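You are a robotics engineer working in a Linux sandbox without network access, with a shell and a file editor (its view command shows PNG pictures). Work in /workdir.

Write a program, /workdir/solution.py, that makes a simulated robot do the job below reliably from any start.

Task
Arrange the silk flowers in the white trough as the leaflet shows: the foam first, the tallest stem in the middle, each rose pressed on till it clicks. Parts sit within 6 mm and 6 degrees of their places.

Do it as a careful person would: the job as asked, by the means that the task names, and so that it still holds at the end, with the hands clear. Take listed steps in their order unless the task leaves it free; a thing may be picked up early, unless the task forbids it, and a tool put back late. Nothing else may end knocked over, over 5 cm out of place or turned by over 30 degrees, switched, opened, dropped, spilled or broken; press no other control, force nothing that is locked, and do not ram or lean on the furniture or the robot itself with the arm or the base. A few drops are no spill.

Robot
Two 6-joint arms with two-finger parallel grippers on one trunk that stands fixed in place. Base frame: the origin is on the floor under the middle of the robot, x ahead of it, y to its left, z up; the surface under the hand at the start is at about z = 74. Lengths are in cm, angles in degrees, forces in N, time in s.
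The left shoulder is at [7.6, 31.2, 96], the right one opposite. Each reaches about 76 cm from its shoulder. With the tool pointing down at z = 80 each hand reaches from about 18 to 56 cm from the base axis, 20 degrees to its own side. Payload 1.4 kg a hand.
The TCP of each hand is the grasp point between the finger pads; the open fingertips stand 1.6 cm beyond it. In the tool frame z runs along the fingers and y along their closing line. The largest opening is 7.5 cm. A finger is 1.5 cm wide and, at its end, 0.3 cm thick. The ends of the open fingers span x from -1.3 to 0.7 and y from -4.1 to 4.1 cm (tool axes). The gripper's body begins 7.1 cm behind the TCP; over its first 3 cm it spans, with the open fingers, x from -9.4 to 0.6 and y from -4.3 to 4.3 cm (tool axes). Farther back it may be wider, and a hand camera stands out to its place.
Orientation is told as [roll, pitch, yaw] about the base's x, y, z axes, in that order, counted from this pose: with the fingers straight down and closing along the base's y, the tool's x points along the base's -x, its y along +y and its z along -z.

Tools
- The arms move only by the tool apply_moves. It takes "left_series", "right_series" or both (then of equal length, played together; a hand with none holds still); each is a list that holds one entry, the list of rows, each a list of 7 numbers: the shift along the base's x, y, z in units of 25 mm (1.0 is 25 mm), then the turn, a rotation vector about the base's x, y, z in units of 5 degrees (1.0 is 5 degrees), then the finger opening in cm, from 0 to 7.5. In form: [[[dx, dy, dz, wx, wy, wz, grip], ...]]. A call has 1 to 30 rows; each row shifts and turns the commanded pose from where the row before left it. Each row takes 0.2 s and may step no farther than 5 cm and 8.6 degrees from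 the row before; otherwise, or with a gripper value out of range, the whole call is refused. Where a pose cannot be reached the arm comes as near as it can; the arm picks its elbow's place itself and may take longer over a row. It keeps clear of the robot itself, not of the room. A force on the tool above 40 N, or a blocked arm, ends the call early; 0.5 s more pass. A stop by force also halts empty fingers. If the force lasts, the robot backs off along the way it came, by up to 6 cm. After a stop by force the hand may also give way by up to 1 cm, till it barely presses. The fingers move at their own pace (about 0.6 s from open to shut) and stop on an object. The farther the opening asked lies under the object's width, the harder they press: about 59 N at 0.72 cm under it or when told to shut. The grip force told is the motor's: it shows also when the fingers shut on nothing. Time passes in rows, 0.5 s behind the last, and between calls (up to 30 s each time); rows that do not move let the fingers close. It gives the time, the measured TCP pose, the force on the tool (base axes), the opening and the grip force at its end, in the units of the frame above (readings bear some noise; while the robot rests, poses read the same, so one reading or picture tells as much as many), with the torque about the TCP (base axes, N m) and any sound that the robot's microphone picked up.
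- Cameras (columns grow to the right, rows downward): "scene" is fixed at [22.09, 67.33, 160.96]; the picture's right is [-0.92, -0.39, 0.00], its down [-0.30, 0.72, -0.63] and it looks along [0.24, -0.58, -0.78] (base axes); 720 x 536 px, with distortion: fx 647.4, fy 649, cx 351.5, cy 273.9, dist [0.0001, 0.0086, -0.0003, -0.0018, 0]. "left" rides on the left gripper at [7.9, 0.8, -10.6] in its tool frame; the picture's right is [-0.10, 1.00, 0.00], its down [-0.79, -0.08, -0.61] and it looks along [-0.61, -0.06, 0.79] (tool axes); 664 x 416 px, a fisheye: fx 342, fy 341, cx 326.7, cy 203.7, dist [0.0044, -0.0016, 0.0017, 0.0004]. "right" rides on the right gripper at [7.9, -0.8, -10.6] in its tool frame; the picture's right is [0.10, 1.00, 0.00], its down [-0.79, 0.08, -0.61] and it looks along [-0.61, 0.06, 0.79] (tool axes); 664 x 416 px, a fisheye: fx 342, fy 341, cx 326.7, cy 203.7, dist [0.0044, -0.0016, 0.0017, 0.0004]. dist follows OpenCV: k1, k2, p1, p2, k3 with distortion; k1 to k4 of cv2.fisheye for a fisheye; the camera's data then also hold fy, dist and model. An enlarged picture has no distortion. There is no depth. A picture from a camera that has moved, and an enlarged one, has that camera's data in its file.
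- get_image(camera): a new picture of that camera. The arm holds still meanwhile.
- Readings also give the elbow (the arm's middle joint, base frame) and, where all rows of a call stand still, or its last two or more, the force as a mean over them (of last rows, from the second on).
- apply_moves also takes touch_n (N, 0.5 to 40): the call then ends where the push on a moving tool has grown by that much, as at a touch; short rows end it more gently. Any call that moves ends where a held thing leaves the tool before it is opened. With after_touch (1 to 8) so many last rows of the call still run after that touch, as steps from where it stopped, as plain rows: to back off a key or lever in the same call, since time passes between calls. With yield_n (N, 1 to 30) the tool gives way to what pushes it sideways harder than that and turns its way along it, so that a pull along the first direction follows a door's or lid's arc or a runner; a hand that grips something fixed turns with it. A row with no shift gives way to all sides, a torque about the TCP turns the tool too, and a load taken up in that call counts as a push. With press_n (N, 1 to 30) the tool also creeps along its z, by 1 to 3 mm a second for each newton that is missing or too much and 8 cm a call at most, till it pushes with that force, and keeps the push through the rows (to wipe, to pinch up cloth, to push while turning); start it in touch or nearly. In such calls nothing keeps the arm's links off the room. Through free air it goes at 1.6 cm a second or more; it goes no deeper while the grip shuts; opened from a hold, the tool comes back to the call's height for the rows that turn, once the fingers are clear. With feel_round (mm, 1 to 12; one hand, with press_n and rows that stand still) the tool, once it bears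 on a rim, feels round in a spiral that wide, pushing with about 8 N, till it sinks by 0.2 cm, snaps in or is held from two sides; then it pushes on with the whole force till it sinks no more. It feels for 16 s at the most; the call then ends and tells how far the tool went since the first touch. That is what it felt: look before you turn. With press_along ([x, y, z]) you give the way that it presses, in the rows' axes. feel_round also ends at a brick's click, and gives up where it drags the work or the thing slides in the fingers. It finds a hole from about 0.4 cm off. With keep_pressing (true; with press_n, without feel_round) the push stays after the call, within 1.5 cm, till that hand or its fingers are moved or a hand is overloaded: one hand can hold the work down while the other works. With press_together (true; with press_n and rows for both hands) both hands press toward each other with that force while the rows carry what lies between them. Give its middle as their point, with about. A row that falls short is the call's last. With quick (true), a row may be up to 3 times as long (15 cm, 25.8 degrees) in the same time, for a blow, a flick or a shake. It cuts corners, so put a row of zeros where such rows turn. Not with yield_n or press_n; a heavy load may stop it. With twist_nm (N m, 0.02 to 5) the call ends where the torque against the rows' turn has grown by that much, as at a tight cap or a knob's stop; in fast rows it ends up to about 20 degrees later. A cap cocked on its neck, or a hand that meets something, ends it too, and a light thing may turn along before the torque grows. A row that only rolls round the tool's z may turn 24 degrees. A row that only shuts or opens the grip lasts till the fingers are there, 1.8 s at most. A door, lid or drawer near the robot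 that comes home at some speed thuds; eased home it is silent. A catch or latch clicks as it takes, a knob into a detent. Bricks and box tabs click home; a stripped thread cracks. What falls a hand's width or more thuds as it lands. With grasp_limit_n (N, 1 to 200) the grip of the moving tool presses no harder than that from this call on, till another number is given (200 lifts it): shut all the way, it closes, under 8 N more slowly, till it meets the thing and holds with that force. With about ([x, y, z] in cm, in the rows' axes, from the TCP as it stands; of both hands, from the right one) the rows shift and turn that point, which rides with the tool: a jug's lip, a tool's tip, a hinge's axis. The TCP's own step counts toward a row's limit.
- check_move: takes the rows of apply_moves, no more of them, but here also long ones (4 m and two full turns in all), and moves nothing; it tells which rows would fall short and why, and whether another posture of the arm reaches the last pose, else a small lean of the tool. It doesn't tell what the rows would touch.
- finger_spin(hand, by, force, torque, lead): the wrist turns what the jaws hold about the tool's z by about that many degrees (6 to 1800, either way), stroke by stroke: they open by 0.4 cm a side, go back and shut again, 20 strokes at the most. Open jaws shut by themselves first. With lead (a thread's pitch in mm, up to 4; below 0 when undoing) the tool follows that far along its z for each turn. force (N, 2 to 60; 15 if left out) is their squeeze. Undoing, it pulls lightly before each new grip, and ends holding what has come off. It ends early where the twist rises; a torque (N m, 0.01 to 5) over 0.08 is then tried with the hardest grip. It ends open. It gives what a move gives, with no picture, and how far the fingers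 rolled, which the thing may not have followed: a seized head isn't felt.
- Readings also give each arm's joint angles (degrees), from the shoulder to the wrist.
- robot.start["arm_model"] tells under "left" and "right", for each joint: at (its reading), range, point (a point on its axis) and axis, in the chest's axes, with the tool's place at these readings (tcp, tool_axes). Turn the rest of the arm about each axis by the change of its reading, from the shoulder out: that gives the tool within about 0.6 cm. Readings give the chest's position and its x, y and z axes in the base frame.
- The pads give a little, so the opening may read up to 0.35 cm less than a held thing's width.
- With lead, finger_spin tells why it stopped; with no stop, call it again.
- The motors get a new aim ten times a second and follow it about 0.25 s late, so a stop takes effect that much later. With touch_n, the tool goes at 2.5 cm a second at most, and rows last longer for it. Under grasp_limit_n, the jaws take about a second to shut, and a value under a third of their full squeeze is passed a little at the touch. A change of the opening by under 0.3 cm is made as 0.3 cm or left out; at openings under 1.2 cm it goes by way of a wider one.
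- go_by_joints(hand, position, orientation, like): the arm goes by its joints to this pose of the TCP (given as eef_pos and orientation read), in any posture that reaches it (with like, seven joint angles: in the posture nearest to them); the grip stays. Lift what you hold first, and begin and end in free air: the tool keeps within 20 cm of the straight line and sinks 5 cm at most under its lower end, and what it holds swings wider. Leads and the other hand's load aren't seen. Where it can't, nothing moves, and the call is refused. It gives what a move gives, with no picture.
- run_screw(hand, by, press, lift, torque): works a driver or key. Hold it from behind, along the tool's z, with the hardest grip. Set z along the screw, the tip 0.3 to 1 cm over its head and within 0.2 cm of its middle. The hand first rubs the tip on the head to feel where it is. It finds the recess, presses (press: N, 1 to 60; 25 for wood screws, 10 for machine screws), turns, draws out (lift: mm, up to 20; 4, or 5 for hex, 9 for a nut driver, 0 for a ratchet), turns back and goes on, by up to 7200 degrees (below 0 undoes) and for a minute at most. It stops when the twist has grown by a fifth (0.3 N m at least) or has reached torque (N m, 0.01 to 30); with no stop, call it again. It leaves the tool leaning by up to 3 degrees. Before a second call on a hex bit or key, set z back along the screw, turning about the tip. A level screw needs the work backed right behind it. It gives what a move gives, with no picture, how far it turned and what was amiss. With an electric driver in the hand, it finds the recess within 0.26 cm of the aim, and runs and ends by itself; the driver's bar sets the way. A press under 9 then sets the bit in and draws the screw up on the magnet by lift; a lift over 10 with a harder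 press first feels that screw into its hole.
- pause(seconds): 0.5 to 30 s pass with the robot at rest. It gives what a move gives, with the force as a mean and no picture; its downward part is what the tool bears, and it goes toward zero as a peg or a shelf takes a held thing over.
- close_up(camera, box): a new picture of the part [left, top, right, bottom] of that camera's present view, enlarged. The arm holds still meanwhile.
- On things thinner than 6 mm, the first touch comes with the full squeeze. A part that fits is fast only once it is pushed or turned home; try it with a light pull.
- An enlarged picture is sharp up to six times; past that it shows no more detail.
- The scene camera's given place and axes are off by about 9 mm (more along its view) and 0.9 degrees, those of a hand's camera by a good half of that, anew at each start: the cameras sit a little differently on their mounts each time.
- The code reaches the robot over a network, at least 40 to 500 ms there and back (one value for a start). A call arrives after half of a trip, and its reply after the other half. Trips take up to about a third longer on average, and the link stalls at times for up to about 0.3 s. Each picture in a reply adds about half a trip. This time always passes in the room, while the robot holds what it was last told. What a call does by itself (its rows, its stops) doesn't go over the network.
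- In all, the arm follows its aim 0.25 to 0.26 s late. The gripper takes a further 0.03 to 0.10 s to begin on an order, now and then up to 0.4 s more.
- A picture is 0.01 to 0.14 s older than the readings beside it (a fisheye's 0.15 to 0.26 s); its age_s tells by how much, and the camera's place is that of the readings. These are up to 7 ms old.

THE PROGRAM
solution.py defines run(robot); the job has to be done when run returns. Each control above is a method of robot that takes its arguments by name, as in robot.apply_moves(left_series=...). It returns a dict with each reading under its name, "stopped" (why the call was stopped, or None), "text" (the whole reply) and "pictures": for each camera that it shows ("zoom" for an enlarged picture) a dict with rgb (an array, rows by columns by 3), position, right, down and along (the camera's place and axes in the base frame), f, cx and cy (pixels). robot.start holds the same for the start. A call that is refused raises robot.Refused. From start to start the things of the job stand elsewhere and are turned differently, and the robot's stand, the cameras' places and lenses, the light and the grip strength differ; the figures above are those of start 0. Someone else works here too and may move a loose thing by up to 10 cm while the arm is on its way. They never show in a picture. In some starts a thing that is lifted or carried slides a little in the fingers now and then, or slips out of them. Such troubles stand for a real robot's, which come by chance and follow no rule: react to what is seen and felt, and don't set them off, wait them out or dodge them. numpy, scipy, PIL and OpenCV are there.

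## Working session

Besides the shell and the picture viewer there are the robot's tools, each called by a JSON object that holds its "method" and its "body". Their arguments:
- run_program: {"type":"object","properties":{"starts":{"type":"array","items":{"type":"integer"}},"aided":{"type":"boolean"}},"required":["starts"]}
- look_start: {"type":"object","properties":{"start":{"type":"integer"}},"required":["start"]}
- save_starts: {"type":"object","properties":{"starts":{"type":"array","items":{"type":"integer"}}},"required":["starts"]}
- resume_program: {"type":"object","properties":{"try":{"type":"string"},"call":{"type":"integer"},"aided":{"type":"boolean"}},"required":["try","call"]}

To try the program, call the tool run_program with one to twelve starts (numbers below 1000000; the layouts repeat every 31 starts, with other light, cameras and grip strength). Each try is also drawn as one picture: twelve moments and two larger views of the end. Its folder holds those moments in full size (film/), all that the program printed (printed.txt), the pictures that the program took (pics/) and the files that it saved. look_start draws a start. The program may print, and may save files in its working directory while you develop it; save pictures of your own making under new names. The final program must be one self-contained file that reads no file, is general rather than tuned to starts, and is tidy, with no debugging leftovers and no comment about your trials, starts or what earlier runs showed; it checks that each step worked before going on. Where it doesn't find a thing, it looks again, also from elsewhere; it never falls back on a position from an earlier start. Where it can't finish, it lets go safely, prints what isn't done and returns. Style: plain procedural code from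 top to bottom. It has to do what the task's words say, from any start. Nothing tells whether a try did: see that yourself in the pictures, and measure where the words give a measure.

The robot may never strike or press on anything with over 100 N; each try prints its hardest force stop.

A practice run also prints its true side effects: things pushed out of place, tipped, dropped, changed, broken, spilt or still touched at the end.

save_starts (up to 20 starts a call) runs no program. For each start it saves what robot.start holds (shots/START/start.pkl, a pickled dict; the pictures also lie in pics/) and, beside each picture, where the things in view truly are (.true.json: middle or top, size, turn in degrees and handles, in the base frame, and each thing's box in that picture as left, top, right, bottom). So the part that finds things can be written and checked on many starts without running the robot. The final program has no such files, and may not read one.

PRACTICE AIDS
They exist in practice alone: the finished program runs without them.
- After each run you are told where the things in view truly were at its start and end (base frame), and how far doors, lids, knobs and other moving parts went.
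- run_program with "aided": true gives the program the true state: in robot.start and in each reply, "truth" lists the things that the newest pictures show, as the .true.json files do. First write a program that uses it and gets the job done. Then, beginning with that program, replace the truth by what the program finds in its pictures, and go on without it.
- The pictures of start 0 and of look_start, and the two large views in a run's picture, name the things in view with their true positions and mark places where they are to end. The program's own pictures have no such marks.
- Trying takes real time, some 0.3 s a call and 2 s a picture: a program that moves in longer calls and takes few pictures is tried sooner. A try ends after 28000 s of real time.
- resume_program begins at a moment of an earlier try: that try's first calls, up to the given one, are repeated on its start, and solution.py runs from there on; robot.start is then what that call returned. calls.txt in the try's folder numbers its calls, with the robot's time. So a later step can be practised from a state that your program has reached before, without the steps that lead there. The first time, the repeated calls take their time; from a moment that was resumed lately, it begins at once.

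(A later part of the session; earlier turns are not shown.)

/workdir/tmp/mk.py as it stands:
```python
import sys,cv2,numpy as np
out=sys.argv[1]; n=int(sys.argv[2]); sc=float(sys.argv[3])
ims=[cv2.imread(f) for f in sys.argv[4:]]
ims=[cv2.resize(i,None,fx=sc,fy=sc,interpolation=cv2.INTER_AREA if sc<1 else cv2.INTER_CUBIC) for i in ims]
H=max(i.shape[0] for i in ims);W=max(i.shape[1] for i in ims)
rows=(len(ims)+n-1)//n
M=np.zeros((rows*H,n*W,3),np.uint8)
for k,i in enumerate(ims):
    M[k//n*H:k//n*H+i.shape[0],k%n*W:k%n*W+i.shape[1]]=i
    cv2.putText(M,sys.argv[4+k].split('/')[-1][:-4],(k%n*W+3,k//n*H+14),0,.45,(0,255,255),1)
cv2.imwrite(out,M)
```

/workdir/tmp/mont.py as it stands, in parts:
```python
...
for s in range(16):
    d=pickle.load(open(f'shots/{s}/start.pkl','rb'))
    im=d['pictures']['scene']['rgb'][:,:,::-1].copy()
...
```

{"method": "run_program", "body": {"starts": [0]}}

```text
start 0: the program ran to its end; ended at 31 s after 35 calls; force stops 0; side effects: none; picture: runs/006_start0/film.png
truly, at the start (base frame, cm): white trough middle [50.7, 4.6, 76.9], turned -91.0 degrees; foam block middle [36.7, 4.1, 77.3], turned -90.0 degrees; short stem middle [54.1, 40.8, 80.7], turned -105.0 degrees; medium stem middle [59.7, 43.1, 82.5], turned -106.0 degrees; tall stem middle [56.2, 28.5, 84.3], turned -106.0 degrees; medium stem middle [58.1, 35.8, 82.5], turned -106.0 degrees; short stem middle [52.1, 33.6, 80.7], turned -105.0 degrees; leaf sprig middle [50.5, 45.8, 81.8], turned -105.0 degrees; leaf sprig middle [46.5, 31.4, 81.8], turned -105.0 degrees; blue silk rose middle [42.4, -36.1, 77.4], turned -73.0 degrees; white silk rose middle [50.6, -37.3, 77.4], turned -73.0 degrees; pink silk rose middle [40.3, -29.4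, 77.4], turned -73.0 degrees; white silk rose middle [46.5, -23.9, 77.4], turned -73.0 degrees; blue silk rose middle [48.5, -30.6, 77.4], turned -73.0 degrees; flower head stand middle [44.7, -31.8, 75.1], turned -73.0 degrees; stem stand middle [53.6, 37.0, 76.1], turned -105.0 degrees
truly, at the end (base frame, cm): white trough middle [50.7, 4.6, 76.9], turned -91.0 degrees; foam block middle [36.7, 4.1, 77.3], turned -90.0 degrees; short stem middle [54.1, 40.8, 80.7], turned -105.0 degrees; medium stem middle [59.7, 43.1, 82.5], turned -106.0 degrees; tall stem middle [56.2, 28.5, 84.3], turned -106.0 degrees; medium stem middle [58.1, 35.8, 82.5], turned -106.0 degrees; short stem middle [52.1, 33.6, 80.7], turned -105.0 degrees; leaf sprig middle [50.5, 45.8, 81.8], turned -105.0 degrees; leaf sprig middle [46.5, 31.4, 81.8], turned -105.0 degrees; blue silk rose middle [42.4, -36.1, 77.4], turned -73.0 degrees; white silk rose middle [50.6, -37.3, 77.4], turned -73.0 degrees; pink silk rose middle [40.3, -29.4, 77.4], turned -73.0 degrees; white silk rose middle [46.5, -23.9, 77.4], turned -73.0 degrees; blue silk rose middle [48.5, -30.6, 77.4], turned -73.0 degrees; stem stand middle [53.6, 37.0, 76.1], turned -105.0 degrees; flower head stand middle [44.7, -31.8, 75.1], turned -73.0 degrees
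 [-6.1, -2.8, 0.0, 110.2, 44.1, 80.1, -33.7] []
0.4 15.8 [40.05, 33.41, 97.77] [9.2, -28.8, -32.4] [1.2, -0.5, 0.8] [-6.5, -2.8, 0.0, 110.2, 44.1, 80.0, -34.0] []
0.4 16.7 [39.99, 33.69, 97.73] [9.2, -28.8, -32.3] [1.3, -0.3, 0.5] [-7.1, -2.8, 0.0, 110.3, 44.1, 79.7, -34.4] []
0.4 17.5 [39.96, 33.88, 97.72] [9.2, -28.7, -32.4] [0.9, 0.0, -0.3] [-7.4, -2.9, 0.0, 110.3, 44.2, 79.6, -34.8] []
0.7 18.3 [39.96, 34.01, 97.74] [9.3, -28.7, -32.4] [0.2, -1.2, -0.5] [-7.7, -2.8, 0.0, 110.3, 44.2, 79.5, -35.0] []
1 -1
0.4 19.2 [39.95, 33.94, 97.73] [9.3, -28.7, -32.5] [0.2, 0.1, -0.3] [-7.5, -2.8, 0.0, 110.3, 44.2, 79.5, -35.0] []
0.4 20.0 [39.94, 33.81, 97.68] [9.1, -28.7, -32.5] [-1.3, 0.2, -0.8] [-7.3, -2.9, 0.0, 110.4, 44.2, 79.5, -34.8] []
0.5 20.8 [39.95, 33.56, 97.68] [9.1, -28.8, -32.5] [-0.3, 0.4, -0.2] [-6.9, -2.9, 0.0, 110.4, 44.2, 79.6, -34.5] []
0.5 21.7 [39.95, 33.31, 97.67] [8.9, -28.8, -32.5] [2.1, 1.4, 0.7] [-6.5, -3.0, 0.0, 110.5, 44.1, 79.7, -34.1] []
0.4 22.5 [39.95, 33.11, 97.7] [8.8, -28.8, -32.6] [1.7, -0.3, -0.2] [-6.1, -3.0, 0.0, 110.5, 44.1, 79.7, -33.8] []
2 1
0.4 23.3 [39.95, 33.11, 97.71] [8.8, -28.8, -32.5] [0.4, -0.1, -0.7] [-6.1, -3.0, 0.0, 110.5, 44.1, 79.7, -33.8] []
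0.7 24.1 [39.91, 33.07, 97.77] [8.7, -28.7, -32.5] [0.3, -0.7, 0.4] [-6.1, -3.0, 0.0, 110.2, 44.5, 79.7, -33.8] []
0.5 25.0 [39.95, 33.03, 97.99] [8.8, -28.8, -32.6] [-0.4, 0.5, 0.1] [-6.0, -3.0, 0.0, 109.8, 44.9, 79.8, -33.7] []
0.4 25.8 [39.97, 33.01, 98.3] [8.8, -28.8, -32.6] [-2.1, 0.1, -1.9] [-6.0, -3.0, 0.0, 109.1, 45.5, 79.8, -33.7] []
0.5 26.6 [39.92, 33.04, 98.46] [8.8, -28.8, -32.5] [-0.1, 0.3, -0.1] [-6.0, -3.1, 0.0, 108.8, 45.9, 79.8, -33.7] []
2 -1
0.4 27.5 [39.97, 32.96, 98.47] [8.9, -28.9, -32.7] [1.0, 0.2, 1.2] [-5.9, -3.1, 0.0, 108.9, 45.7, 79.8, -33.7] []
0.4 28.3 [39.95, 33.01, 98.3] [8.9, -28.9, -32.6] [0.6, 0.1, 0.1] [-6.0, -3.1, 0.0, 109.2, 45.5, 79.8, -33.7] []
0.4 29.1 [39.95, 32.99, 98.18] [8.9, -28.9, -32.6] [0.2, 0.4, -0.1] [-5.9, -3.1, 0.0, 109.5, 45.1, 79.8, -33.7] []
0.7 30.0 [39.99, 33.0, 97.99] [8.9, -28.9, -32.7] [0.5, -0.6, -0.4] [-5.9, -3.1, 0.0, 110.0, 44.6, 79.8, -33.7] []
0.5 30.8 [39.93, 33.03, 97.74] [8.9, -28.9, -32.6] [0.3, -0.1, 1.5] [-6.0, -3.1, 0.0, 110.5, 44.2, 79.8, -33.7] []
left hand would fall short: row 1 (row 1: the arm can't take that pose from this posture; short by 3.3 cm and 0.0 degrees; no clear posture reaches the last pose from here; it does with the tool turned by [3.0, -14.0, 4.0] degrees about the base axes)
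```

```bash
cd /workdir; head -42 runs/006_start0/printed.txt | cut -c1-200
```

```text
/workdir/runs/006_start0 ['.link', 'solution.py', 'printed.txt', 'pics']
time_s: 0.8
left_eef_pos: [24.94, 48.02, 97.75]
left_orientation: [0.8, -0.4, 0.1]
left_force: [0.9, -0.6, -0.8]
left_mean force: [0.07, -0.41, -0.27]
left_wrist_torque: [-0.01, 0.01, 0.0]
left_width: 7.51
left_gripper_force: 0.0
left_joint angles: [-37.5, 4.3, 0.0, 100.6, 74.4, 90.4, -37.4]
left_elbow: [9.18, 32.41, 122.32]
right_eef_pos: [31.89, -10.35, 97.87]
right_orientation: [1.0, -0.6, 0.0]
right_force: [-0.5, 0.4, 0.0]
right_mean force: [0.03, 0.0, 0.32]
right_wrist_torque: [-0.03, 0.04, 0.02]
right_width: 7.51
right_gripper_force: 0.1
right_joint angles: [32.7, 18.7, 0.0, 82.9, 77.4, 89.5, 32.7]
right_elbow: [14.81, -24.3, 121.0]
left joints allow a turn about the tool's z of: [80.0, -170.0]
chest position: [0.0, -0.0, 95.98]
chest axes: [[1.0, 0.0, 0.0], [0.0, 1.0, 0.0], [0.0, 0.0, 1.0]]
0.5 0.8 [24.94, 48.02, 97.75] [0.8, -0.4, 0.1] [0.9, -0.6, -0.8] [-37.5, 4.3, 0.0, 100.6, 74.4, 90.4, -37.4] []
1.0 2.6 [39.74, 33.28, 97.87] [9.3, -28.7, -32.4] [-3.3, 1.3, -1.3] [-6.3, -3.6, 0.0, 110.7, 44.3, 80.2, -33.8] []
0.8 4.3 [39.73, 33.2, 97.87] [9.2, -28.8, -32.5] [-0.5, 0.7, 0.0] [-6.2, -3.7, 0.0, 110.8, 44.3, 80.1, -33.8] []
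0.8 5.9 [39.73, 33.2, 97.87] [9.2, -28.8, -32.6] [-0.9, 0.7, 0.6] [-6.2, -3.6, 0.0, 110.8, 44.3, 80.1, -33.8] []
0 1
0.7 6.7 [39.85, 33.16, 97.68] [9.0, -28.6, -32.5] [-0.9, 0.6, -0.2] [-6.1, -3.2, 0.0, 110.6, 44.2, 80.1, -33.8] []
0.4 7.5 [40.07, 33.11, 97.67] [9.0, -28.6, -32.5] [-1.7, 0.5, -0.1] [-6.0, -2.6, 0.0, 110.1, 44.2, 80.1, -33.7] []
0.4 8.4 [40.26, 33.05, 97.67] [9.0, -28.5, -32.5] [-0.5, 0.9, 0.0] [-5.8, -2.2, 0.0, 109.7, 44.2, 80.2, -33.5] []
0.4 9.2 [40.44, 33.05, 97.7] [8.9, -28.6, -32.5] [-0.9, -0.3, 0.0] [-5.8, -1.8, 0.0, 109.3, 44.2, 80.1, -33.6] []
0.4 10.0 [40.68, 33.04, 97.71] [8.9, -28.6, -32.5] [-1.4, -0.5, -0.7] [-5.8, -1.3, 0.0, 108.8, 44.2, 80.1, -33.5] []
0 -1
0.4 10.9 [40.67, 33.09, 97.72] [8.9, -28.6, -32.5] [0.7, 0.5, -0.4] [-5.9, -1.4, 0.0, 108.8, 44.2, 80.1, -33.5] []
0.4 11.7 [40.63, 33.09, 97.71] [8.9, -28.6, -32.5] [1.5, 1.0, 0.0] [-5.8, -1.5, 0.0, 108.9, 44.2, 80.1, -33.5] []
0.7 12.5 [40.4, 33.05, 97.68] [8.9, -28.6, -32.5] [0.8, 0.3, 0.8] [-5.9, -1.9, 0.0, 109.5, 44.1, 80.1, -33.6] []
0.4 13.4 [40.23, 33.05, 97.69] [9.0, -28.7, -32.5] [0.8, -0.7, -0.2] [-5.9, -2.4, 0.0, 109.9, 44.1, 80.1, -33.6] []
0.4 14.2 [40.06, 33.05, 97.71] [9.0, -28.7, -32.5] [1.2, -0.2, 0.2] [-5.9, -2.7, 0.0, 110.2, 44.1, 80.1, -33.6] []
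1 1
0.4 15.0 [40.06, 33.17, 97.75] [9.1, -28.8, -32.5] [0.2, -0.9, 0.9] [-6.1, -2.8, 0.0, 110.2, 44.1, 80.1, -33.7] []
0.4 15.8 [40.05, 33.41, 97.77] [9.2, -28.8, -32.4] [1.2, -0.5, 0.8] [-6.5, -2.8, 0.0, 110.2, 44.1, 80.0, -34.0] []
```

```bash
cd /workdir; cat > dev/base.py <<'E'
import numpy as np, pickle, cv2
from types import SimpleNamespace as NS
from scipy.spatial.transform import Rotation as Rot
np.set_printoptions(precision=2,suppress=True,linewidth=200)
R0=np.diag([-1.,1,-1]); UP=np.array([0,0,1.])
BASE={'left':np.array([6,30.]),'right':np.array([6,-30.])}
S=NS(robot=None,r=None,grip={},log=[],truth=None)
def init(robot):
    S.robot=robot;S.r=robot.start;S.grip={h:7.5 if robot.start[h+'_width']>7 else robot.start[h+'_width'] for h in BASE};S.truth=robot.start.get('truth')
    for h in BASE:
        if robot.start[h+'_gripper_force']>3: S.grip[h]=0
def tool(az,tilt):
    return Rot.from_euler('z',az,degrees=True).as_matrix()@Rot.from_euler('y',-tilt,degrees=True).as_matrix()@R0
def azim(h,p): return np.degrees(np.arctan2(p[1]-BASE[h][1],p[0]-BASE[h][0]))
def pose(h): return np.array(S.r[h+'_eef_pos']),Rot.from_euler('xyz',S.r[h+'_orientation'],degrees=True).as_matrix()@R0
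def rv(R): return np.degrees(Rot.from_matrix(R).as_rotvec())
def step(h,dp,dw=(0,0,0),grip=None,cm=3.,deg=6.,n=None,**kw):
    if grip is not None:S.grip[h]=grip
    dp=np.array(dp,float);dw=np.array(dw,float)
    n=n or max(1,int(np.ceil(max(np.linalg.norm(dp)/cm,np.linalg.norm(dw)/deg))))
    rows=[[*(dp/n/2.5),*(dw/n/5),S.grip[h]]]*n
    for i in range(0,n,30):
        S.r=S.robot.apply_moves(**{h+'_series':[[[float(v) for v in r] for r in rows[i:i+30]]]},**kw)
        if S.r['stopped']: print('STOP',S.r['stopped']);break
    return S.r
def goto(h,p,R=None,it=1,**kw):
    for i in range(it):
        P,Q=pose(h)
        step(h,np.array(p)-P,rv(R@Q.T) if R is not None else (0,0,0),**kw)
def show(h,tag=''):
    r=S.r;print(tag,r['time_s'],r[h+'_eef_pos'],r[h+'_orientation'],'F',r[h+'_force'],'w',r[h+'_width'],r[h+'_gripper_force'],r[h+'_joint angles'])
def keep(r,name,tag):
    p=r['pictures'][name];S.truth=r.get('truth')
    S.log.append(dict(tag=tag,pic=p,r={k:v for k,v in S.r.items() if k not in('pictures','truth')},truth=S.truth))
    pickle.dump(S.log[-1],open(f'p{len(S.log):03d}_{tag}.pkl','wb'));S.log[-1]=None
    return p
def pic(c,tag=''): return keep(S.robot.get_image(camera=c),c,tag or c)
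def zoom(c,box,tag=''): return keep(S.robot.close_up(camera=c,box=[int(b) for b in box]),'zoom',tag or c+'z')
def things(name): return [t for t in S.truth if t['name']==name]
def proj(p,X):
    d=(np.asarray(X,float)-p['position'])@np.array([p['right'],p['down'],p['along']]).T
    x,y,z=d[...,0],d[...,1],d[...,2]
    if p.get('model')=='fisheye':
        r=np.hypot(x,y)+1e-12;t=np.arctan2(r,z);k=p['dist'];s=t*(1+k[0]*t**2+k[1]*t**4+k[2]*t**6+k[3]*t**8)/r
        x,y=x*s,y*s
    else:
        x,y=x/z,y/z
        if 'dist' in p:
            k=p['dist'];r2=x*x+y*y;s=1+k[0]*r2+k[1]*r2**2+k[4]*r2**3
            x,y=x*s+2*k[2]*x*y+k[3]*(r2+2*x*x),y*s+k[2]*(r2+2*y*y)+2*k[3]*x*y
    return np.stack([p['cx']+p['f']*x,p['cy']+p.get('fy',p['f'])*y],-1)
def zoom_at(c,p,X,w,tag=''):
    u,v=proj(p,X);H,W=p['rgb'].shape[:2]
    u=np.clip(u,w,W-w);v=np.clip(v,min(w,H/2),H-min(w,H/2))
    return zoom(c,[u-w,max(0,v-w),u+w,min(H,v+w)],tag)
E
cat > solution.py <<'E'
import sys; sys.path.insert(0,'/workdir/dev')
from base import *
def run(robot):
    init(robot)
    T={t['name']:np.array(t['centre']) for t in S.truth}
    goto('right',[32,-30,100],tool(0,20))
    goto('left',[36,36,100],tool(5,40))
    goto('left',[36,36,90],tool(5,45),it=2);show('left')
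    p=pic('left');zoom('left',[180,50,480,350]);zoom('left',[270,150,390,270])
    goto('right',[33,-30,82],tool(0,40),it=2);show('right')
    p=pic('right');zoom('right',[180,50,480,350]);zoom('right',[270,150,390,270])
    goto('left',[36,30,104],tool(-30,30))
    goto('left',[40,8,92],tool(-35,20),it=2);show('left')
    p=pic('left');zoom('left',[130,10,530,410]);zoom_at('left',p,[36.7,4.1,80.6],60)
    goto('left',[36,14,100],tool(0,45),it=2);show('left')
    goto('right',[34,-8,100],tool(20,45))
    goto('right',[36,-4,100],tool(80,45),it=2);show('right')
    p=pic('right');zoom('right',[130,10,530,410])
    step('left',[0,0,0],grip=0);show('left')
    pic('left');zoom('left',[270,150,390,270]);zoom('right',[130,10,530,410])
    pic('scene')
E
```

```text
(no output)
```

{"method": "run_program", "body": {"starts": [10], "aided": true}}

```text
start 10: the program ran to its end; ended at 31 s after 30 calls; force stops 0; side effects: none; picture: runs/007_start10/film.png
truly, at the start (base frame, cm): white trough middle [49.7, 4.1, 76.9], turned -90.0 degrees; foam block middle [36.7, 4.1, 77.3], turned -90.0 degrees; short stem middle [51.0, 40.5, 80.7], turned -94.0 degrees; medium stem middle [56.0, 43.9, 82.5], turned -94.0 degrees; tall stem middle [55.4, 28.8, 84.3], turned -94.0 degrees; medium stem middle [55.9, 36.3, 82.5], turned -94.0 degrees; short stem middle [50.5, 33.0, 80.7], turned -94.0 degrees; leaf sprig middle [46.4, 44.7, 81.8], turned -94.0 degrees; leaf sprig middle [45.4, 29.7, 81.8], turned -94.0 degrees; blue silk rose middle [45.4, -29.3, 77.4], turned -118.0 degrees; white silk rose middle [50.4, -35.9, 77.4], turned -118.0 degrees; pink silk rose middle [48.6, -23.1, 77.4], turned -118.0 degrees; white silk rose middle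 [56.9, -23.6, 77.4], turned -118.0 degrees; blue silk rose middle [53.6, -29.7, 77.4], turned -118.0 degrees; flower head stand middle [50.1, -27.9, 75.1], turned -118.0 degrees; stem stand middle [51.2, 36.7, 76.1], turned -94.0 degrees
truly, at the end (base frame, cm): white trough middle [49.7, 4.1, 76.9], turned -90.0 degrees; foam block middle [36.7, 4.1, 77.3], turned -90.0 degrees; short stem middle [51.0, 40.5, 80.7], turned -94.0 degrees; medium stem middle [56.0, 43.9, 82.5], turned -94.0 degrees; tall stem middle [55.4, 28.8, 84.3], turned -94.0 degrees; medium stem middle [55.9, 36.3, 82.5], turned -94.0 degrees; short stem middle [50.5, 33.0, 80.7], turned -94.0 degrees; leaf sprig middle [46.4, 44.7, 81.8], turned -94.0 degrees; leaf sprig middle [45.4, 29.7, 81.8], turned -94.0 degrees; blue silk rose middle [45.4, -29.3, 77.4], turned -118.0 degrees; white silk rose middle [50.4, -35.9, 77.4], turned -118.0 degrees; pink silk rose middle [48.6, -23.1, 77.4], turned -118.0 degrees; white silk rose middle [56.9, -23.6, 77.4], turned -118.0 degrees; blue silk rose middle [53.6, -29.7, 77.4], turned -118.0 degrees; flower head stand middle [50.1, -27.9, 75.1], turned -118.0 degrees; stem stand middle [51.2, 36.7, 76.1], turned -94.0 degrees
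 6.5 [35.99, 35.89, 89.7] [-0.3, -45.0, 5.2] F [-0.3, -1.4, -0.3] w 7.51 0.0 [-13.7, -17.0, 0.0, 147.6, 4.8, 83.7, -6.0]
 10.5 [32.84, -29.97, 81.84] [0.2, -40.1, 0.2] F [-1.9, 0.0, 0.1] w 7.51 0.0 [-0.1, -8.2, 0.0, 161.2, -13.1, 89.6, -0.3]
 17.1 [40.23, 7.9, 92.09] [-0.1, -20.2, -34.8] F [3.2, -1.5, 0.8] w 7.51 0.2 [32.7, 21.7, 0.0, 92.1, 46.0, 89.1, -1.9]
 21.1 [35.99, 13.89, 99.7] [0.5, -44.8, -0.3] F [-0.4, -1.0, 0.9] w 7.51 0.0 [37.1, -10.8, 0.0, 118.0, 34.6, 115.4, 28.1]
 27.6 [35.98, -4.02, 100.19] [0.2, -45.0, 79.8] F [0.9, 0.8, 0.9] w 7.51 0.2 [31.5, 4.6, 0.0, 101.6, 40.2, 58.0, -38.5]
 29.4 [35.92, 14.0, 99.86] [0.4, -44.9, -0.2] F [-0.1, -0.2, 1.0] w 0.0 43.9 [37.1, -11.1, 0.0, 118.0, 34.8, 115.4, 28.1]
```

```bash
cd /workdir; ls runs/007_start10/pics/*.png | xargs -n1 basename | tr '\n' ' '; python3 tmp/mk.py tmp/a.png 3 0.9 $(ls runs/007_start10/pics/*.png | tail -n +4 | sed -n '1p;2p;3p;4p;5p;6p')
```

```text
000_left.png 000_right.png 000_scene.png 006_left.png 007_zoom.png 008_zoom.png 011_right.png 013_zoom.png 014_zoom.png 019_left.png 020_zoom.png 021_zoom.png 029_right.png 030_zoom.png 032_left.png 033_zoom.png 034_zoom.png 035_scene.png 
```

View /workdir/tmp/a.png

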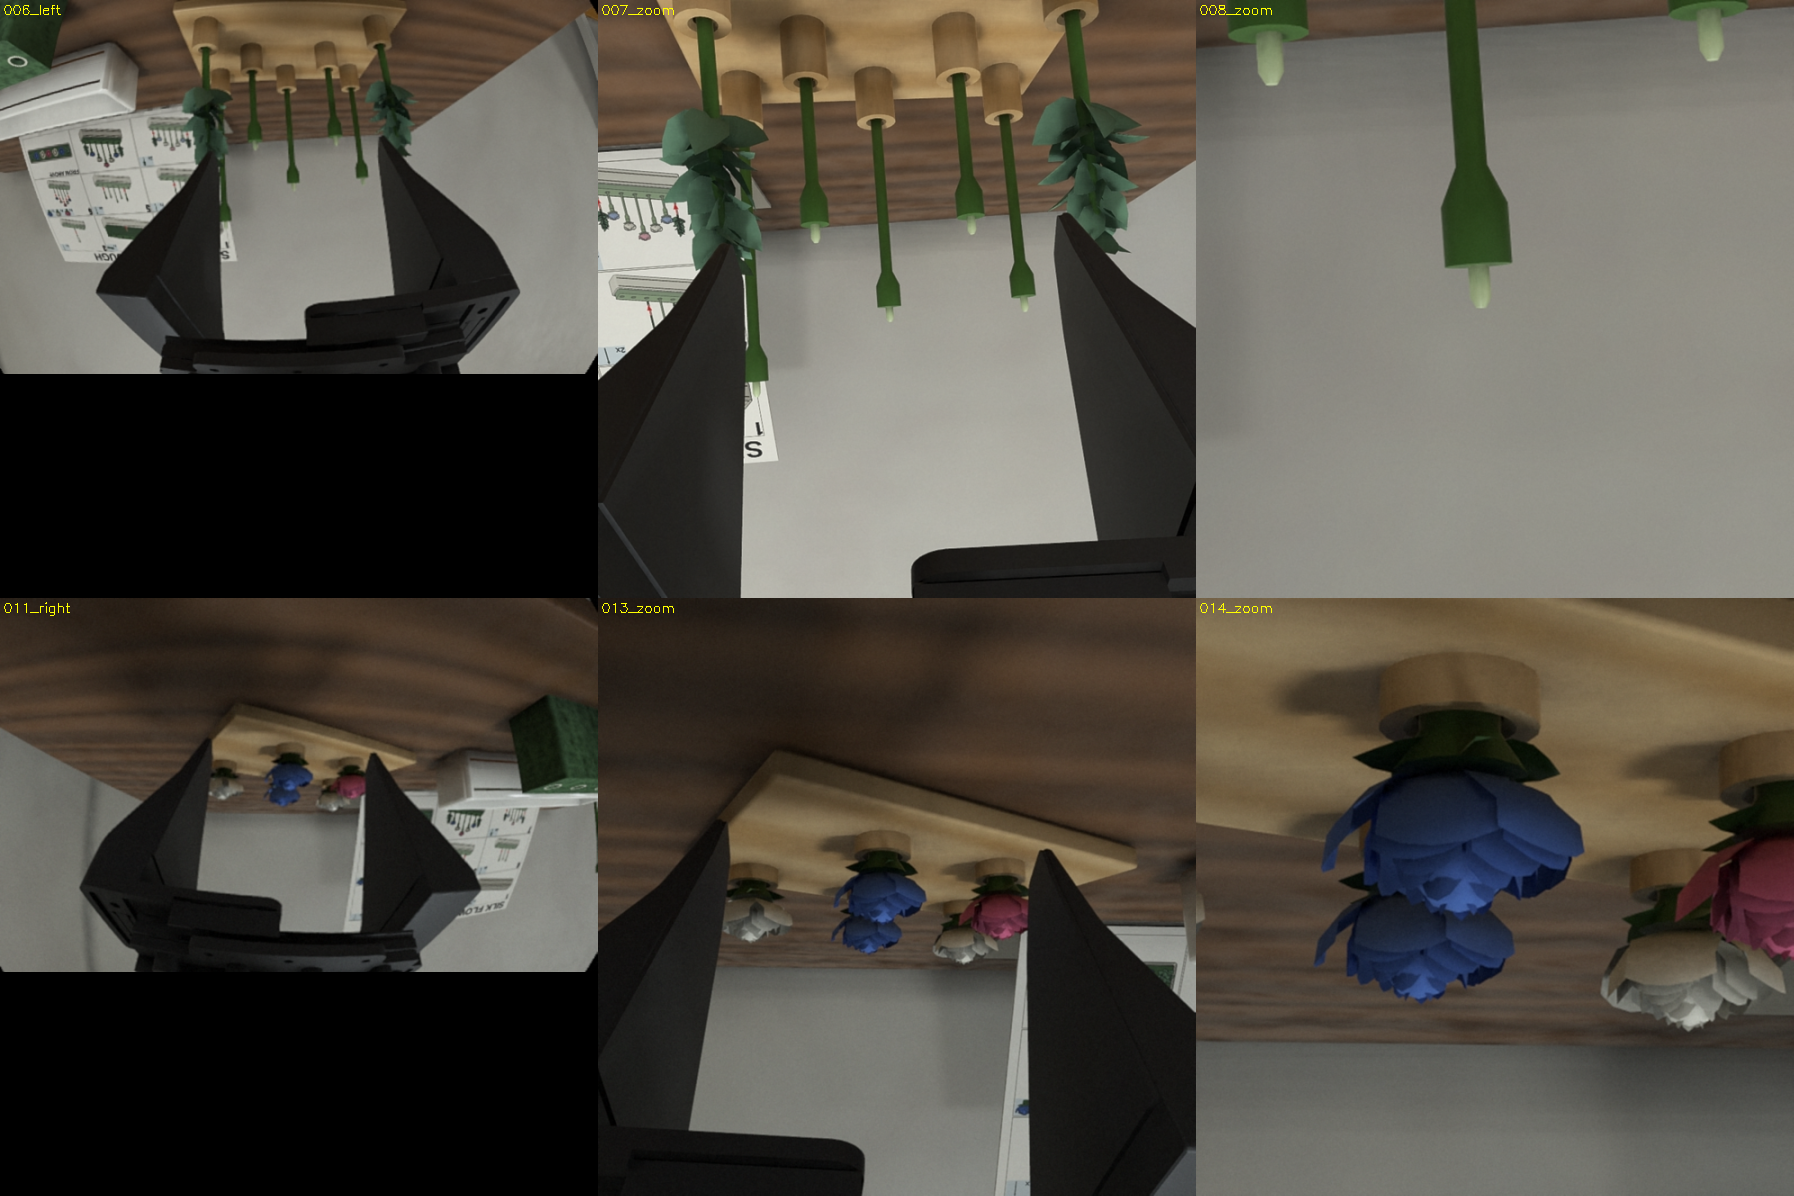

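```bash
cd /workdir; P=runs/007_start10/pics; python3 tmp/mk.py tmp/a.png 3 0.8 $P/020_zoom.png $P/021_zoom.png $P/030_zoom.png $P/033_zoom.png $P/034_zoom.png $P/035_scene.png
```

```text
(no output)
```

View /workdir/tmp/a.png

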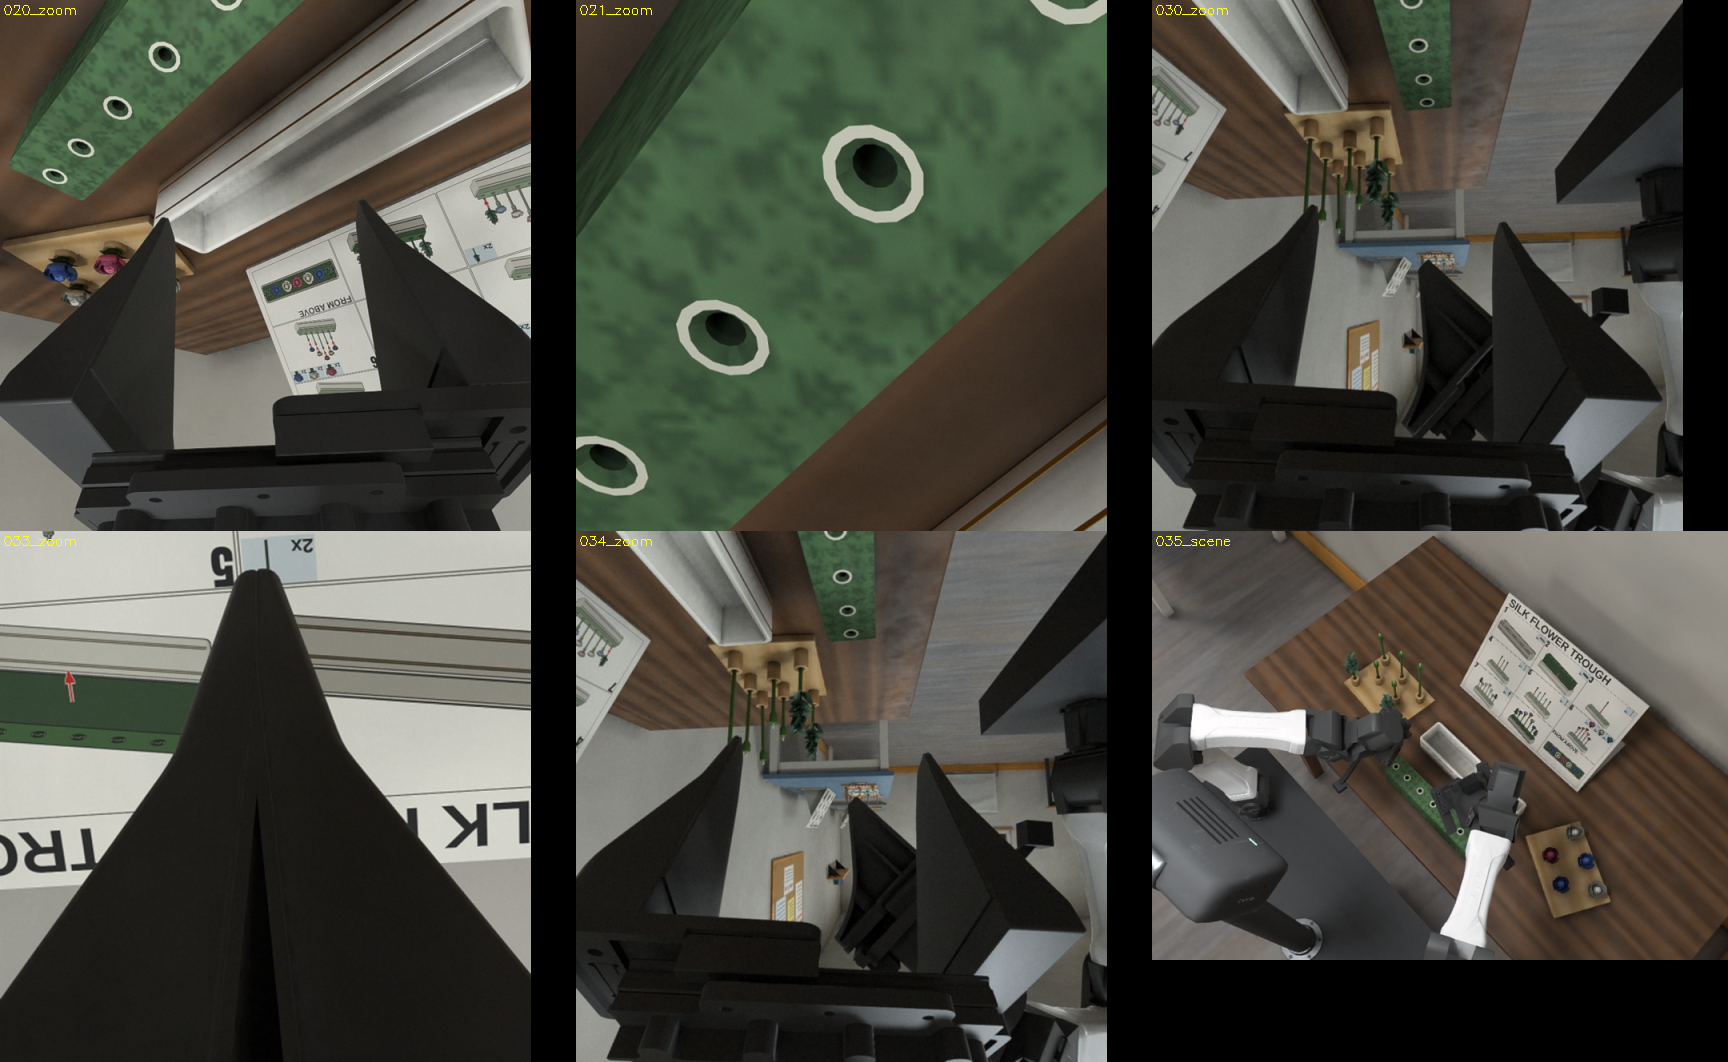

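```bash
cd /workdir; cat > solution.py <<'E'
import sys; sys.path.insert(0,'/workdir/dev')
from base import *
def run(robot):
    init(robot)
    goto('right',[32,-30,104],tool(0,20))
    goto('left',[36,30,104],tool(-10,30))
    goto('left',[40,18,100],tool(0,45),it=2)
    goto('right',[38,-10,106],tool(45,50))
    goto('right',[34,-8,106],tool(90,52),it=2);show('right')
    step('left',[0,0,0],grip=0);show('left')
    p=pic('right');P,R=pose('left');zoom_at('right',p,P-R[:,2]*6,110);zoom_at('right',p,P-R[:,2]*2,55)
    goto('right',[34,-20,106],tool(40,52))
    goto('left',[40,14,104],tool(-50,80),it=2);show('left')
    goto('right',[52,-12,108],tool(100,52),it=2);show('right')
    p=pic('right');P,R=pose('left');zoom_at('right',p,P-R[:,2]*6,110)
    step('left',[0,0,0],grip=4);show('left')
    zoom_at('right',p,P-R[:,2]*6,110)
E
```

```text
(no output)
```

{"method": "run_program", "body": {"starts": [5], "aided": true}}

```text
start 5: the program ran to its end; ended at 27 s after 20 calls; force stops 0; side effects: none; picture: runs/008_start5/film.png
truly, at the start (base frame, cm): white trough middle [49.1, 4.4, 76.9], turned -74.0 degrees; foam block middle [36.7, 4.1, 77.3], turned -90.0 degrees; short stem middle [51.6, 41.0, 80.7], turned -109.0 degrees; medium stem middle [57.3, 43.0, 82.5], turned -109.0 degrees; tall stem middle [52.9, 28.6, 84.3], turned -109.0 degrees; medium stem middle [55.3, 35.7, 82.5], turned -109.0 degrees; short stem middle [49.1, 33.9, 80.7], turned -109.0 degrees; leaf sprig middle [48.2, 46.2, 81.8], turned -109.0 degrees; leaf sprig middle [43.3, 32.1, 81.8], turned -109.0 degrees; blue silk rose middle [49.7, -33.6, 77.4], turned -68.0 degrees; white silk rose middle [58.0, -34.0, 77.4], turned -68.0 degrees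; pink silk rose middle [47.1, -27.1, 77.4], turned -68.0 degrees; white silk rose middle [52.8, -21.0, 77.4], turned -68.0 degrees; blue silk rose middle [55.4, -27.5, 77.4], turned -68.0 degrees; flower head stand middle [51.7, -29.0, 75.1], turned -68.0 degrees; stem stand middle [50.8, 37.3, 76.1], turned -109.0 degrees
truly, at the end (base frame, cm): white trough middle [49.1, 4.4, 76.9], turned -74.0 degrees; foam block middle [36.7, 4.1, 77.3], turned -90.0 degrees; short stem middle [51.6, 41.0, 80.7], turned -109.0 degrees; medium stem middle [57.3, 43.0, 82.5], turned -109.0 degrees; tall stem middle [52.9, 28.6, 84.3], turned -109.0 degrees; medium stem middle [55.3, 35.7, 82.5], turned -109.0 degrees; short stem middle [49.1, 33.9, 80.7], turned -109.0 degrees; leaf sprig middle [48.2, 46.2, 81.8], turned -109.0 degrees; leaf sprig middle [43.3, 32.1, 81.8], turned -109.0 degrees; blue silk rose middle [49.7, -33.6, 77.4], turned -68.0 degrees; white silk rose middle [58.0, -34.0, 77.4], turned -68.0 degrees; pink silk rose middle [47.1, -27.1, 77.4], turned -68.0 degrees; white silk rose middle [52.8, -21.0, 77.4], turned -68.0 degrees; blue silk rose middle [55.4, -27.5, 77.4], turned -68.0 degrees; flower head stand middle [51.7, -29.0, 75.1], turned -68.0 degrees; stem stand middle [50.8, 37.3, 76.1], turned -109.0 degrees
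 12.6 [34.0, -7.95, 105.99] [-0.4, -52.0, 90.2] F [-1.8, -0.5, -0.6] w 7.5 0.1 [22.6, 0.1, 0.0, 94.7, 58.7, 43.5, -55.8]
 13.9 [40.01, 18.01, 99.89] [0.4, -44.8, 0.1] F [0.5, -0.2, 0.3] w 0.0 39.5 [25.5, -8.6, 0.0, 116.4, 30.4, 108.1, 18.8]
 21.5 [39.96, 13.98, 104.01] [1.1, -80.0, -51.1] F [0.0, 0.4, 0.4] w 0.0 38.8 [9.7, -19.7, 0.0, 141.9, -19.2, 50.3, -8.6]
 24.8 [48.28, -13.66, 107.5] [-0.6, -52.2, 87.4] F [2.5, -0.2, 2.1] w 7.5 0.1 [8.1, 35.9, 0.0, 42.2, 87.6, 39.2, -72.1]
 26.7 [39.96, 13.93, 103.82] [-1.3, -79.8, -48.8] F [-0.9, 0.3, 0.2] w 4.0 0.1 [9.7, -19.4, 0.0, 141.9, -19.2, 50.3, -8.4]
```

```bash
cd /workdir; P=runs/008_start5/pics; python3 tmp/mk.py tmp/a.png 2 0.9 $P/*zoom.png
```

```text
(no output)
```

View /workdir/tmp/a.png

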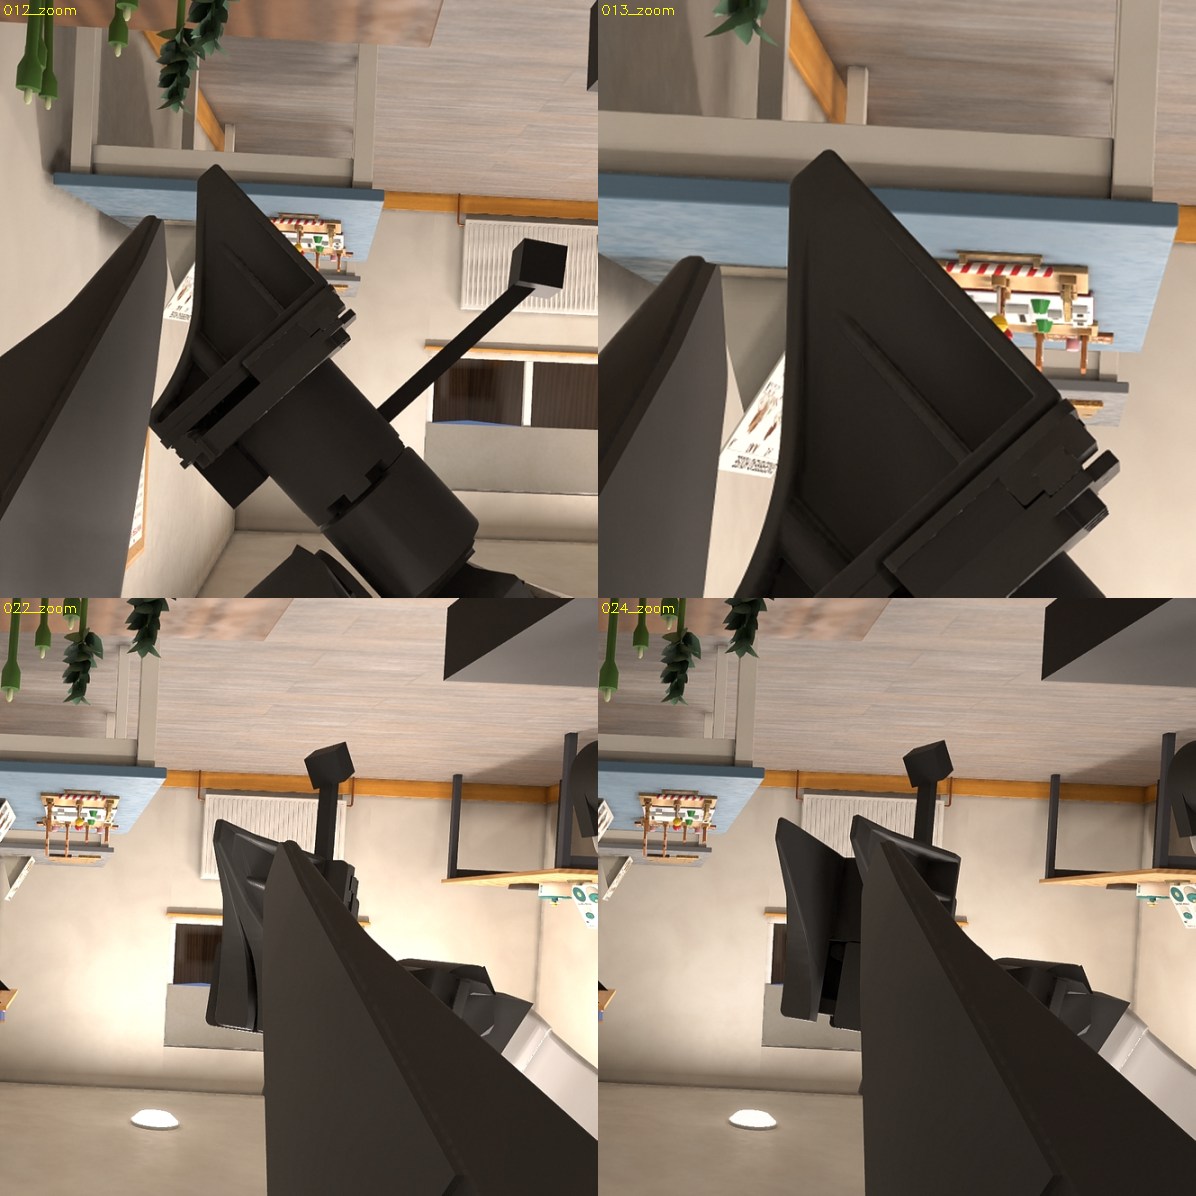

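```bash
cd /workdir; cat >> dev/base.py <<'E'
def load(f): return pickle.load(open(f,'rb'))
def axes(p): return np.array([p['right'],p['down'],p['along']]).T
def ray(p,uv):
    uv=np.asarray(uv,float)
    x=(uv[...,0]-p['cx'])/p['f'];y=(uv[...,1]-p['cy'])/p.get('fy',p['f'])
    if p.get('model')=='fisheye':
        td=np.hypot(x,y)+1e-12;t=td.copy();k=p['dist']
        for i in range(4): t=td/(1+k[0]*t**2+k[1]*t**4+k[2]*t**6+k[3]*t**8)
        d=np.stack([x/td*np.sin(t),y/td*np.sin(t),np.cos(t)],-1)
    else: d=np.stack([x,y,np.ones_like(x)],-1)
    d=d@axes(p).T
    return d/np.linalg.norm(d,axis=-1,keepdims=True)
def hit(p,uv,P,n=UP):
    d=ray(p,uv);return p['position']+d*((np.asarray(P)-p['position'])@n/(d@n))[...,None]
E
cat > tmp/t.py <<'E'
import sys; sys.path.insert(0,'/workdir/dev')
from base import *
import glob
fs=sorted(glob.glob('runs/008_start5/p0*.pkl'))
for f,pts in ((fs[2],[(830-598,149),(791-598,184),(1065-598,400),(787-598,350),(782-598,480),(745-598,597)]),(fs[1],[(217,165),(198,180),(190,335),(170,390),(150,420),(187,468),(355,315),(236,508),(333,290),(528,265),(380,415),(405,447),(322,525),(480,530)])):
    d=load(f);S.r=d['r'];P,R=pose('left')
    print((d['pic']['position']-P)@R)
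    for u in pts: print(u,(hit(d['pic'],np.array(u)/.9,P,R[:,1])-P)@R,(hit(d['pic'],np.array(u)/.9,P-3*R[:,1],R[:,1])-P)@R)
# own camera outline
fs=sorted(glob.glob('runs/007_start10/p0*.pkl'))
for f in fs: 
    d=load(f);print(f,d['pic']['f'],d['pic']['cx'],d['pic']['cy'],d['pic']['rgb'].shape)
d=load(fs[12]);S.r=d['r'];P,R=pose('left')
print((d['pic']['position']-P)@R,R.T@axes(d['pic']))
for u in [(237,577),(281,577),(258,570),(167,765),(347,750),(0,1000),(530,970),(258,795),(230,1060),(283,1060)]:
    print(u,(hit(d['pic'],(np.array(u)-[0,531])/.8,P+.6*R[:,0],R[:,0])-P)@R)
d=load(fs[7]);S.r=d['r'];P,R=pose('left')
for u in [(165,217),(174,235),(176,280),(172,445),(0,400),(75,400),(115,295),(362,200),(358,215),(380,395)]:
    print(u,(hit(d['pic'],np.array(u)/.8,P+.6*R[:,0],R[:,0])-P)@R)
E
python3 tmp/t.py
```

```text
[ -0.67 -39.14  -8.57]
(232, 149) [0.98 0.   1.97] [ 0.85 -3.    1.16]
(193, 184) [-0.19 -0.    1.92] [-0.23 -3.    1.11]
(467, 400) [ 1.38 -0.   -5.66] [ 1.22 -3.   -5.89]
(189, 350) [-2.64 -0.   -0.86] [-2.48 -3.   -1.45]
(184, 480) [-4.58  0.   -3.  ] [-4.28 -3.   -3.42]
(147, 597) [-6.87  0.   -4.46] [-6.4  -3.   -4.78]
[ -0.67 -39.14  -8.57]
(217, 165) [0.96 0.   1.91] [ 0.83 -3.    1.1 ]
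(198, 180) [-0.16 -0.    1.93] [-0.2  -3.    1.13]
(190, 335) [-5.05  0.   -3.32] [-4.72 -3.   -3.72]
(170, 390) [-7.38 -0.   -4.67] [-6.87 -3.   -4.97]
(150, 420) [-8.96  0.   -5.13] [-8.33 -3.   -5.4 ]
(187, 468) [-9.1   0.   -7.92] [-8.45 -3.   -7.97]
(355, 315) [ 1.37  0.   -7.5 ] [ 1.21 -3.   -7.58]
(236, 508) [ -8.59  -0.   -10.78] [ -7.98  -3.   -10.61]
(333, 290) [ 1.33  0.   -5.96] [ 1.18 -3.   -6.16]
(528, 265) [  9.12  -0.   -10.94] [  8.37  -3.   -10.76]
(380, 415) [ -0.75   0.   -11.81] [ -0.74  -3.   -11.57]
(405, 447) [ -0.82   0.   -13.71] [ -0.81  -3.   -13.32]
(322, 525) [ -6.09   0.   -13.97] [ -5.67  -3.   -13.55]
(480, 530) [ -0.65   0.   -18.96] [ -0.65  -3.   -18.17]
runs/007_start10/p001_left.pkl 342.0 326.7 203.7 (416, 664, 3)
runs/007_start10/p002_leftz.pkl 654.2 323.3 341.2 (664, 664, 3)
runs/007_start10/p003_leftz.pkl 1846.2 313.3 295.9 (664, 664, 3)
runs/007_start10/p004_right.pkl 342.0 326.7 203.7 (416, 664, 3)
runs/007_start10/p005_rightz.pkl 654.2 323.3 341.2 (664, 664, 3)
runs/007_start10/p006_rightz.pkl 1846.2 313.3 295.9 (664, 664, 3)
runs/007_start10/p007_left.pkl 342.0 326.7 203.7 (416, 664, 3)
runs/007_start10/p008_leftz.pkl 429.0 324.6 318.0 (664, 664, 3)
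runs/007_start10/p009_leftz.pkl 1377.4 753.7 1009.7 (664, 664, 3)
runs/007_start10/p010_right.pkl 342.0 326.7 203.7 (416, 664, 3)
runs/007_start10/p011_rightz.pkl 429.0 324.6 318.0 (664, 664, 3)
runs/007_start10/p012_left.pkl 342.0 326.7 203.7 (416, 664, 3)
runs/007_start10/p013_leftz.pkl 1846.2 313.3 295.9 (664, 664, 3)
runs/007_start10/p014_rightz.pkl 429.0 324.6 318.0 (664, 664, 3)
runs/007_start10/p015_scene.pkl 736.0 351.5 273.9 (536, 720, 3)
[  7.97   0.82 -10.62] [[-0.1  -0.79 -0.61]
 [ 1.   -0.08 -0.06]
 [ 0.   -0.61  0.79]]
(237, 577) [ 0.6  -0.04  2.08]
(281, 577) [0.6  0.39 2.01]
(258, 570) [0.6  0.17 2.18]
(167, 765) [ 0.6 -0.6 -0.9]
(347, 750) [ 0.6   0.89 -0.88]
(0, 1000) [ 0.6  -1.66 -3.45]
(530, 970) [ 0.6   2.   -3.51]
(258, 795) [ 0.6   0.16 -1.39]
(230, 1060) [ 0.6  -0.04 -4.13]
(283, 1060) [ 0.6   0.31 -4.16]
(165, 217) [ 0.6  -4.22  2.26]
(174, 235) [ 0.6  -3.52  0.77]
(176, 280) [ 0.6  -2.89 -1.99]
(172, 445) [ 0.6  -1.92 -7.3 ]
(0, 400) [ 0.6  -6.55 -6.04]
(75, 400) [ 0.6  -4.56 -6.15]
(115, 295) [ 0.6  -4.82 -2.51]
(362, 200) [0.6  4.25 2.25]
(358, 215) [0.6  3.83 1.11]
(380, 395) [ 0.6   2.64 -6.43]
```

```bash
cd /workdir; cat > tmp/t.py <<'E'
import sys; sys.path.insert(0,'/workdir/dev')
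from base import *
import matplotlib; matplotlib.use('Agg')
import matplotlib.pyplot as plt
fig,A=plt.subplots(3,4,figsize=(15,10));A=A.ravel()
for a,(s,c) in zip(A,[(0,'scene'),(5,'scene'),(7,'scene'),(13,'scene'),(0,'right'),(3,'right'),(4,'right'),(6,'right'),(5,'left'),(7,'left'),(11,'left'),(14,'left')]):
    im=load(f'shots/{s}/start.pkl')['pictures'][c]['rgb']
    im=cv2.GaussianBlur(im,(0,0),1)
    x=im.reshape(-1,3)[::3].astype(float);L=np.log(x+4)
    a.scatter(L[:,0]-L[:,1],L[:,1]-L[:,2],c=x/255,s=2);a.set_xlim(-.9,1.2);a.set_ylim(-.9,1.3);a.grid();a.set_title(f'{s} {c}')
plt.tight_layout();plt.savefig('tmp/a.png',dpi=90)
E
python3 tmp/t.py
```

```text
Traceback (most recent call last):
  File "/workdir/tmp/t.py", line 3, in <module>
    import matplotlib; matplotlib.use('Agg')
    ^^^^^^^^^^^^^^^^^
ModuleNotFoundError: No module named 'matplotlib'
```

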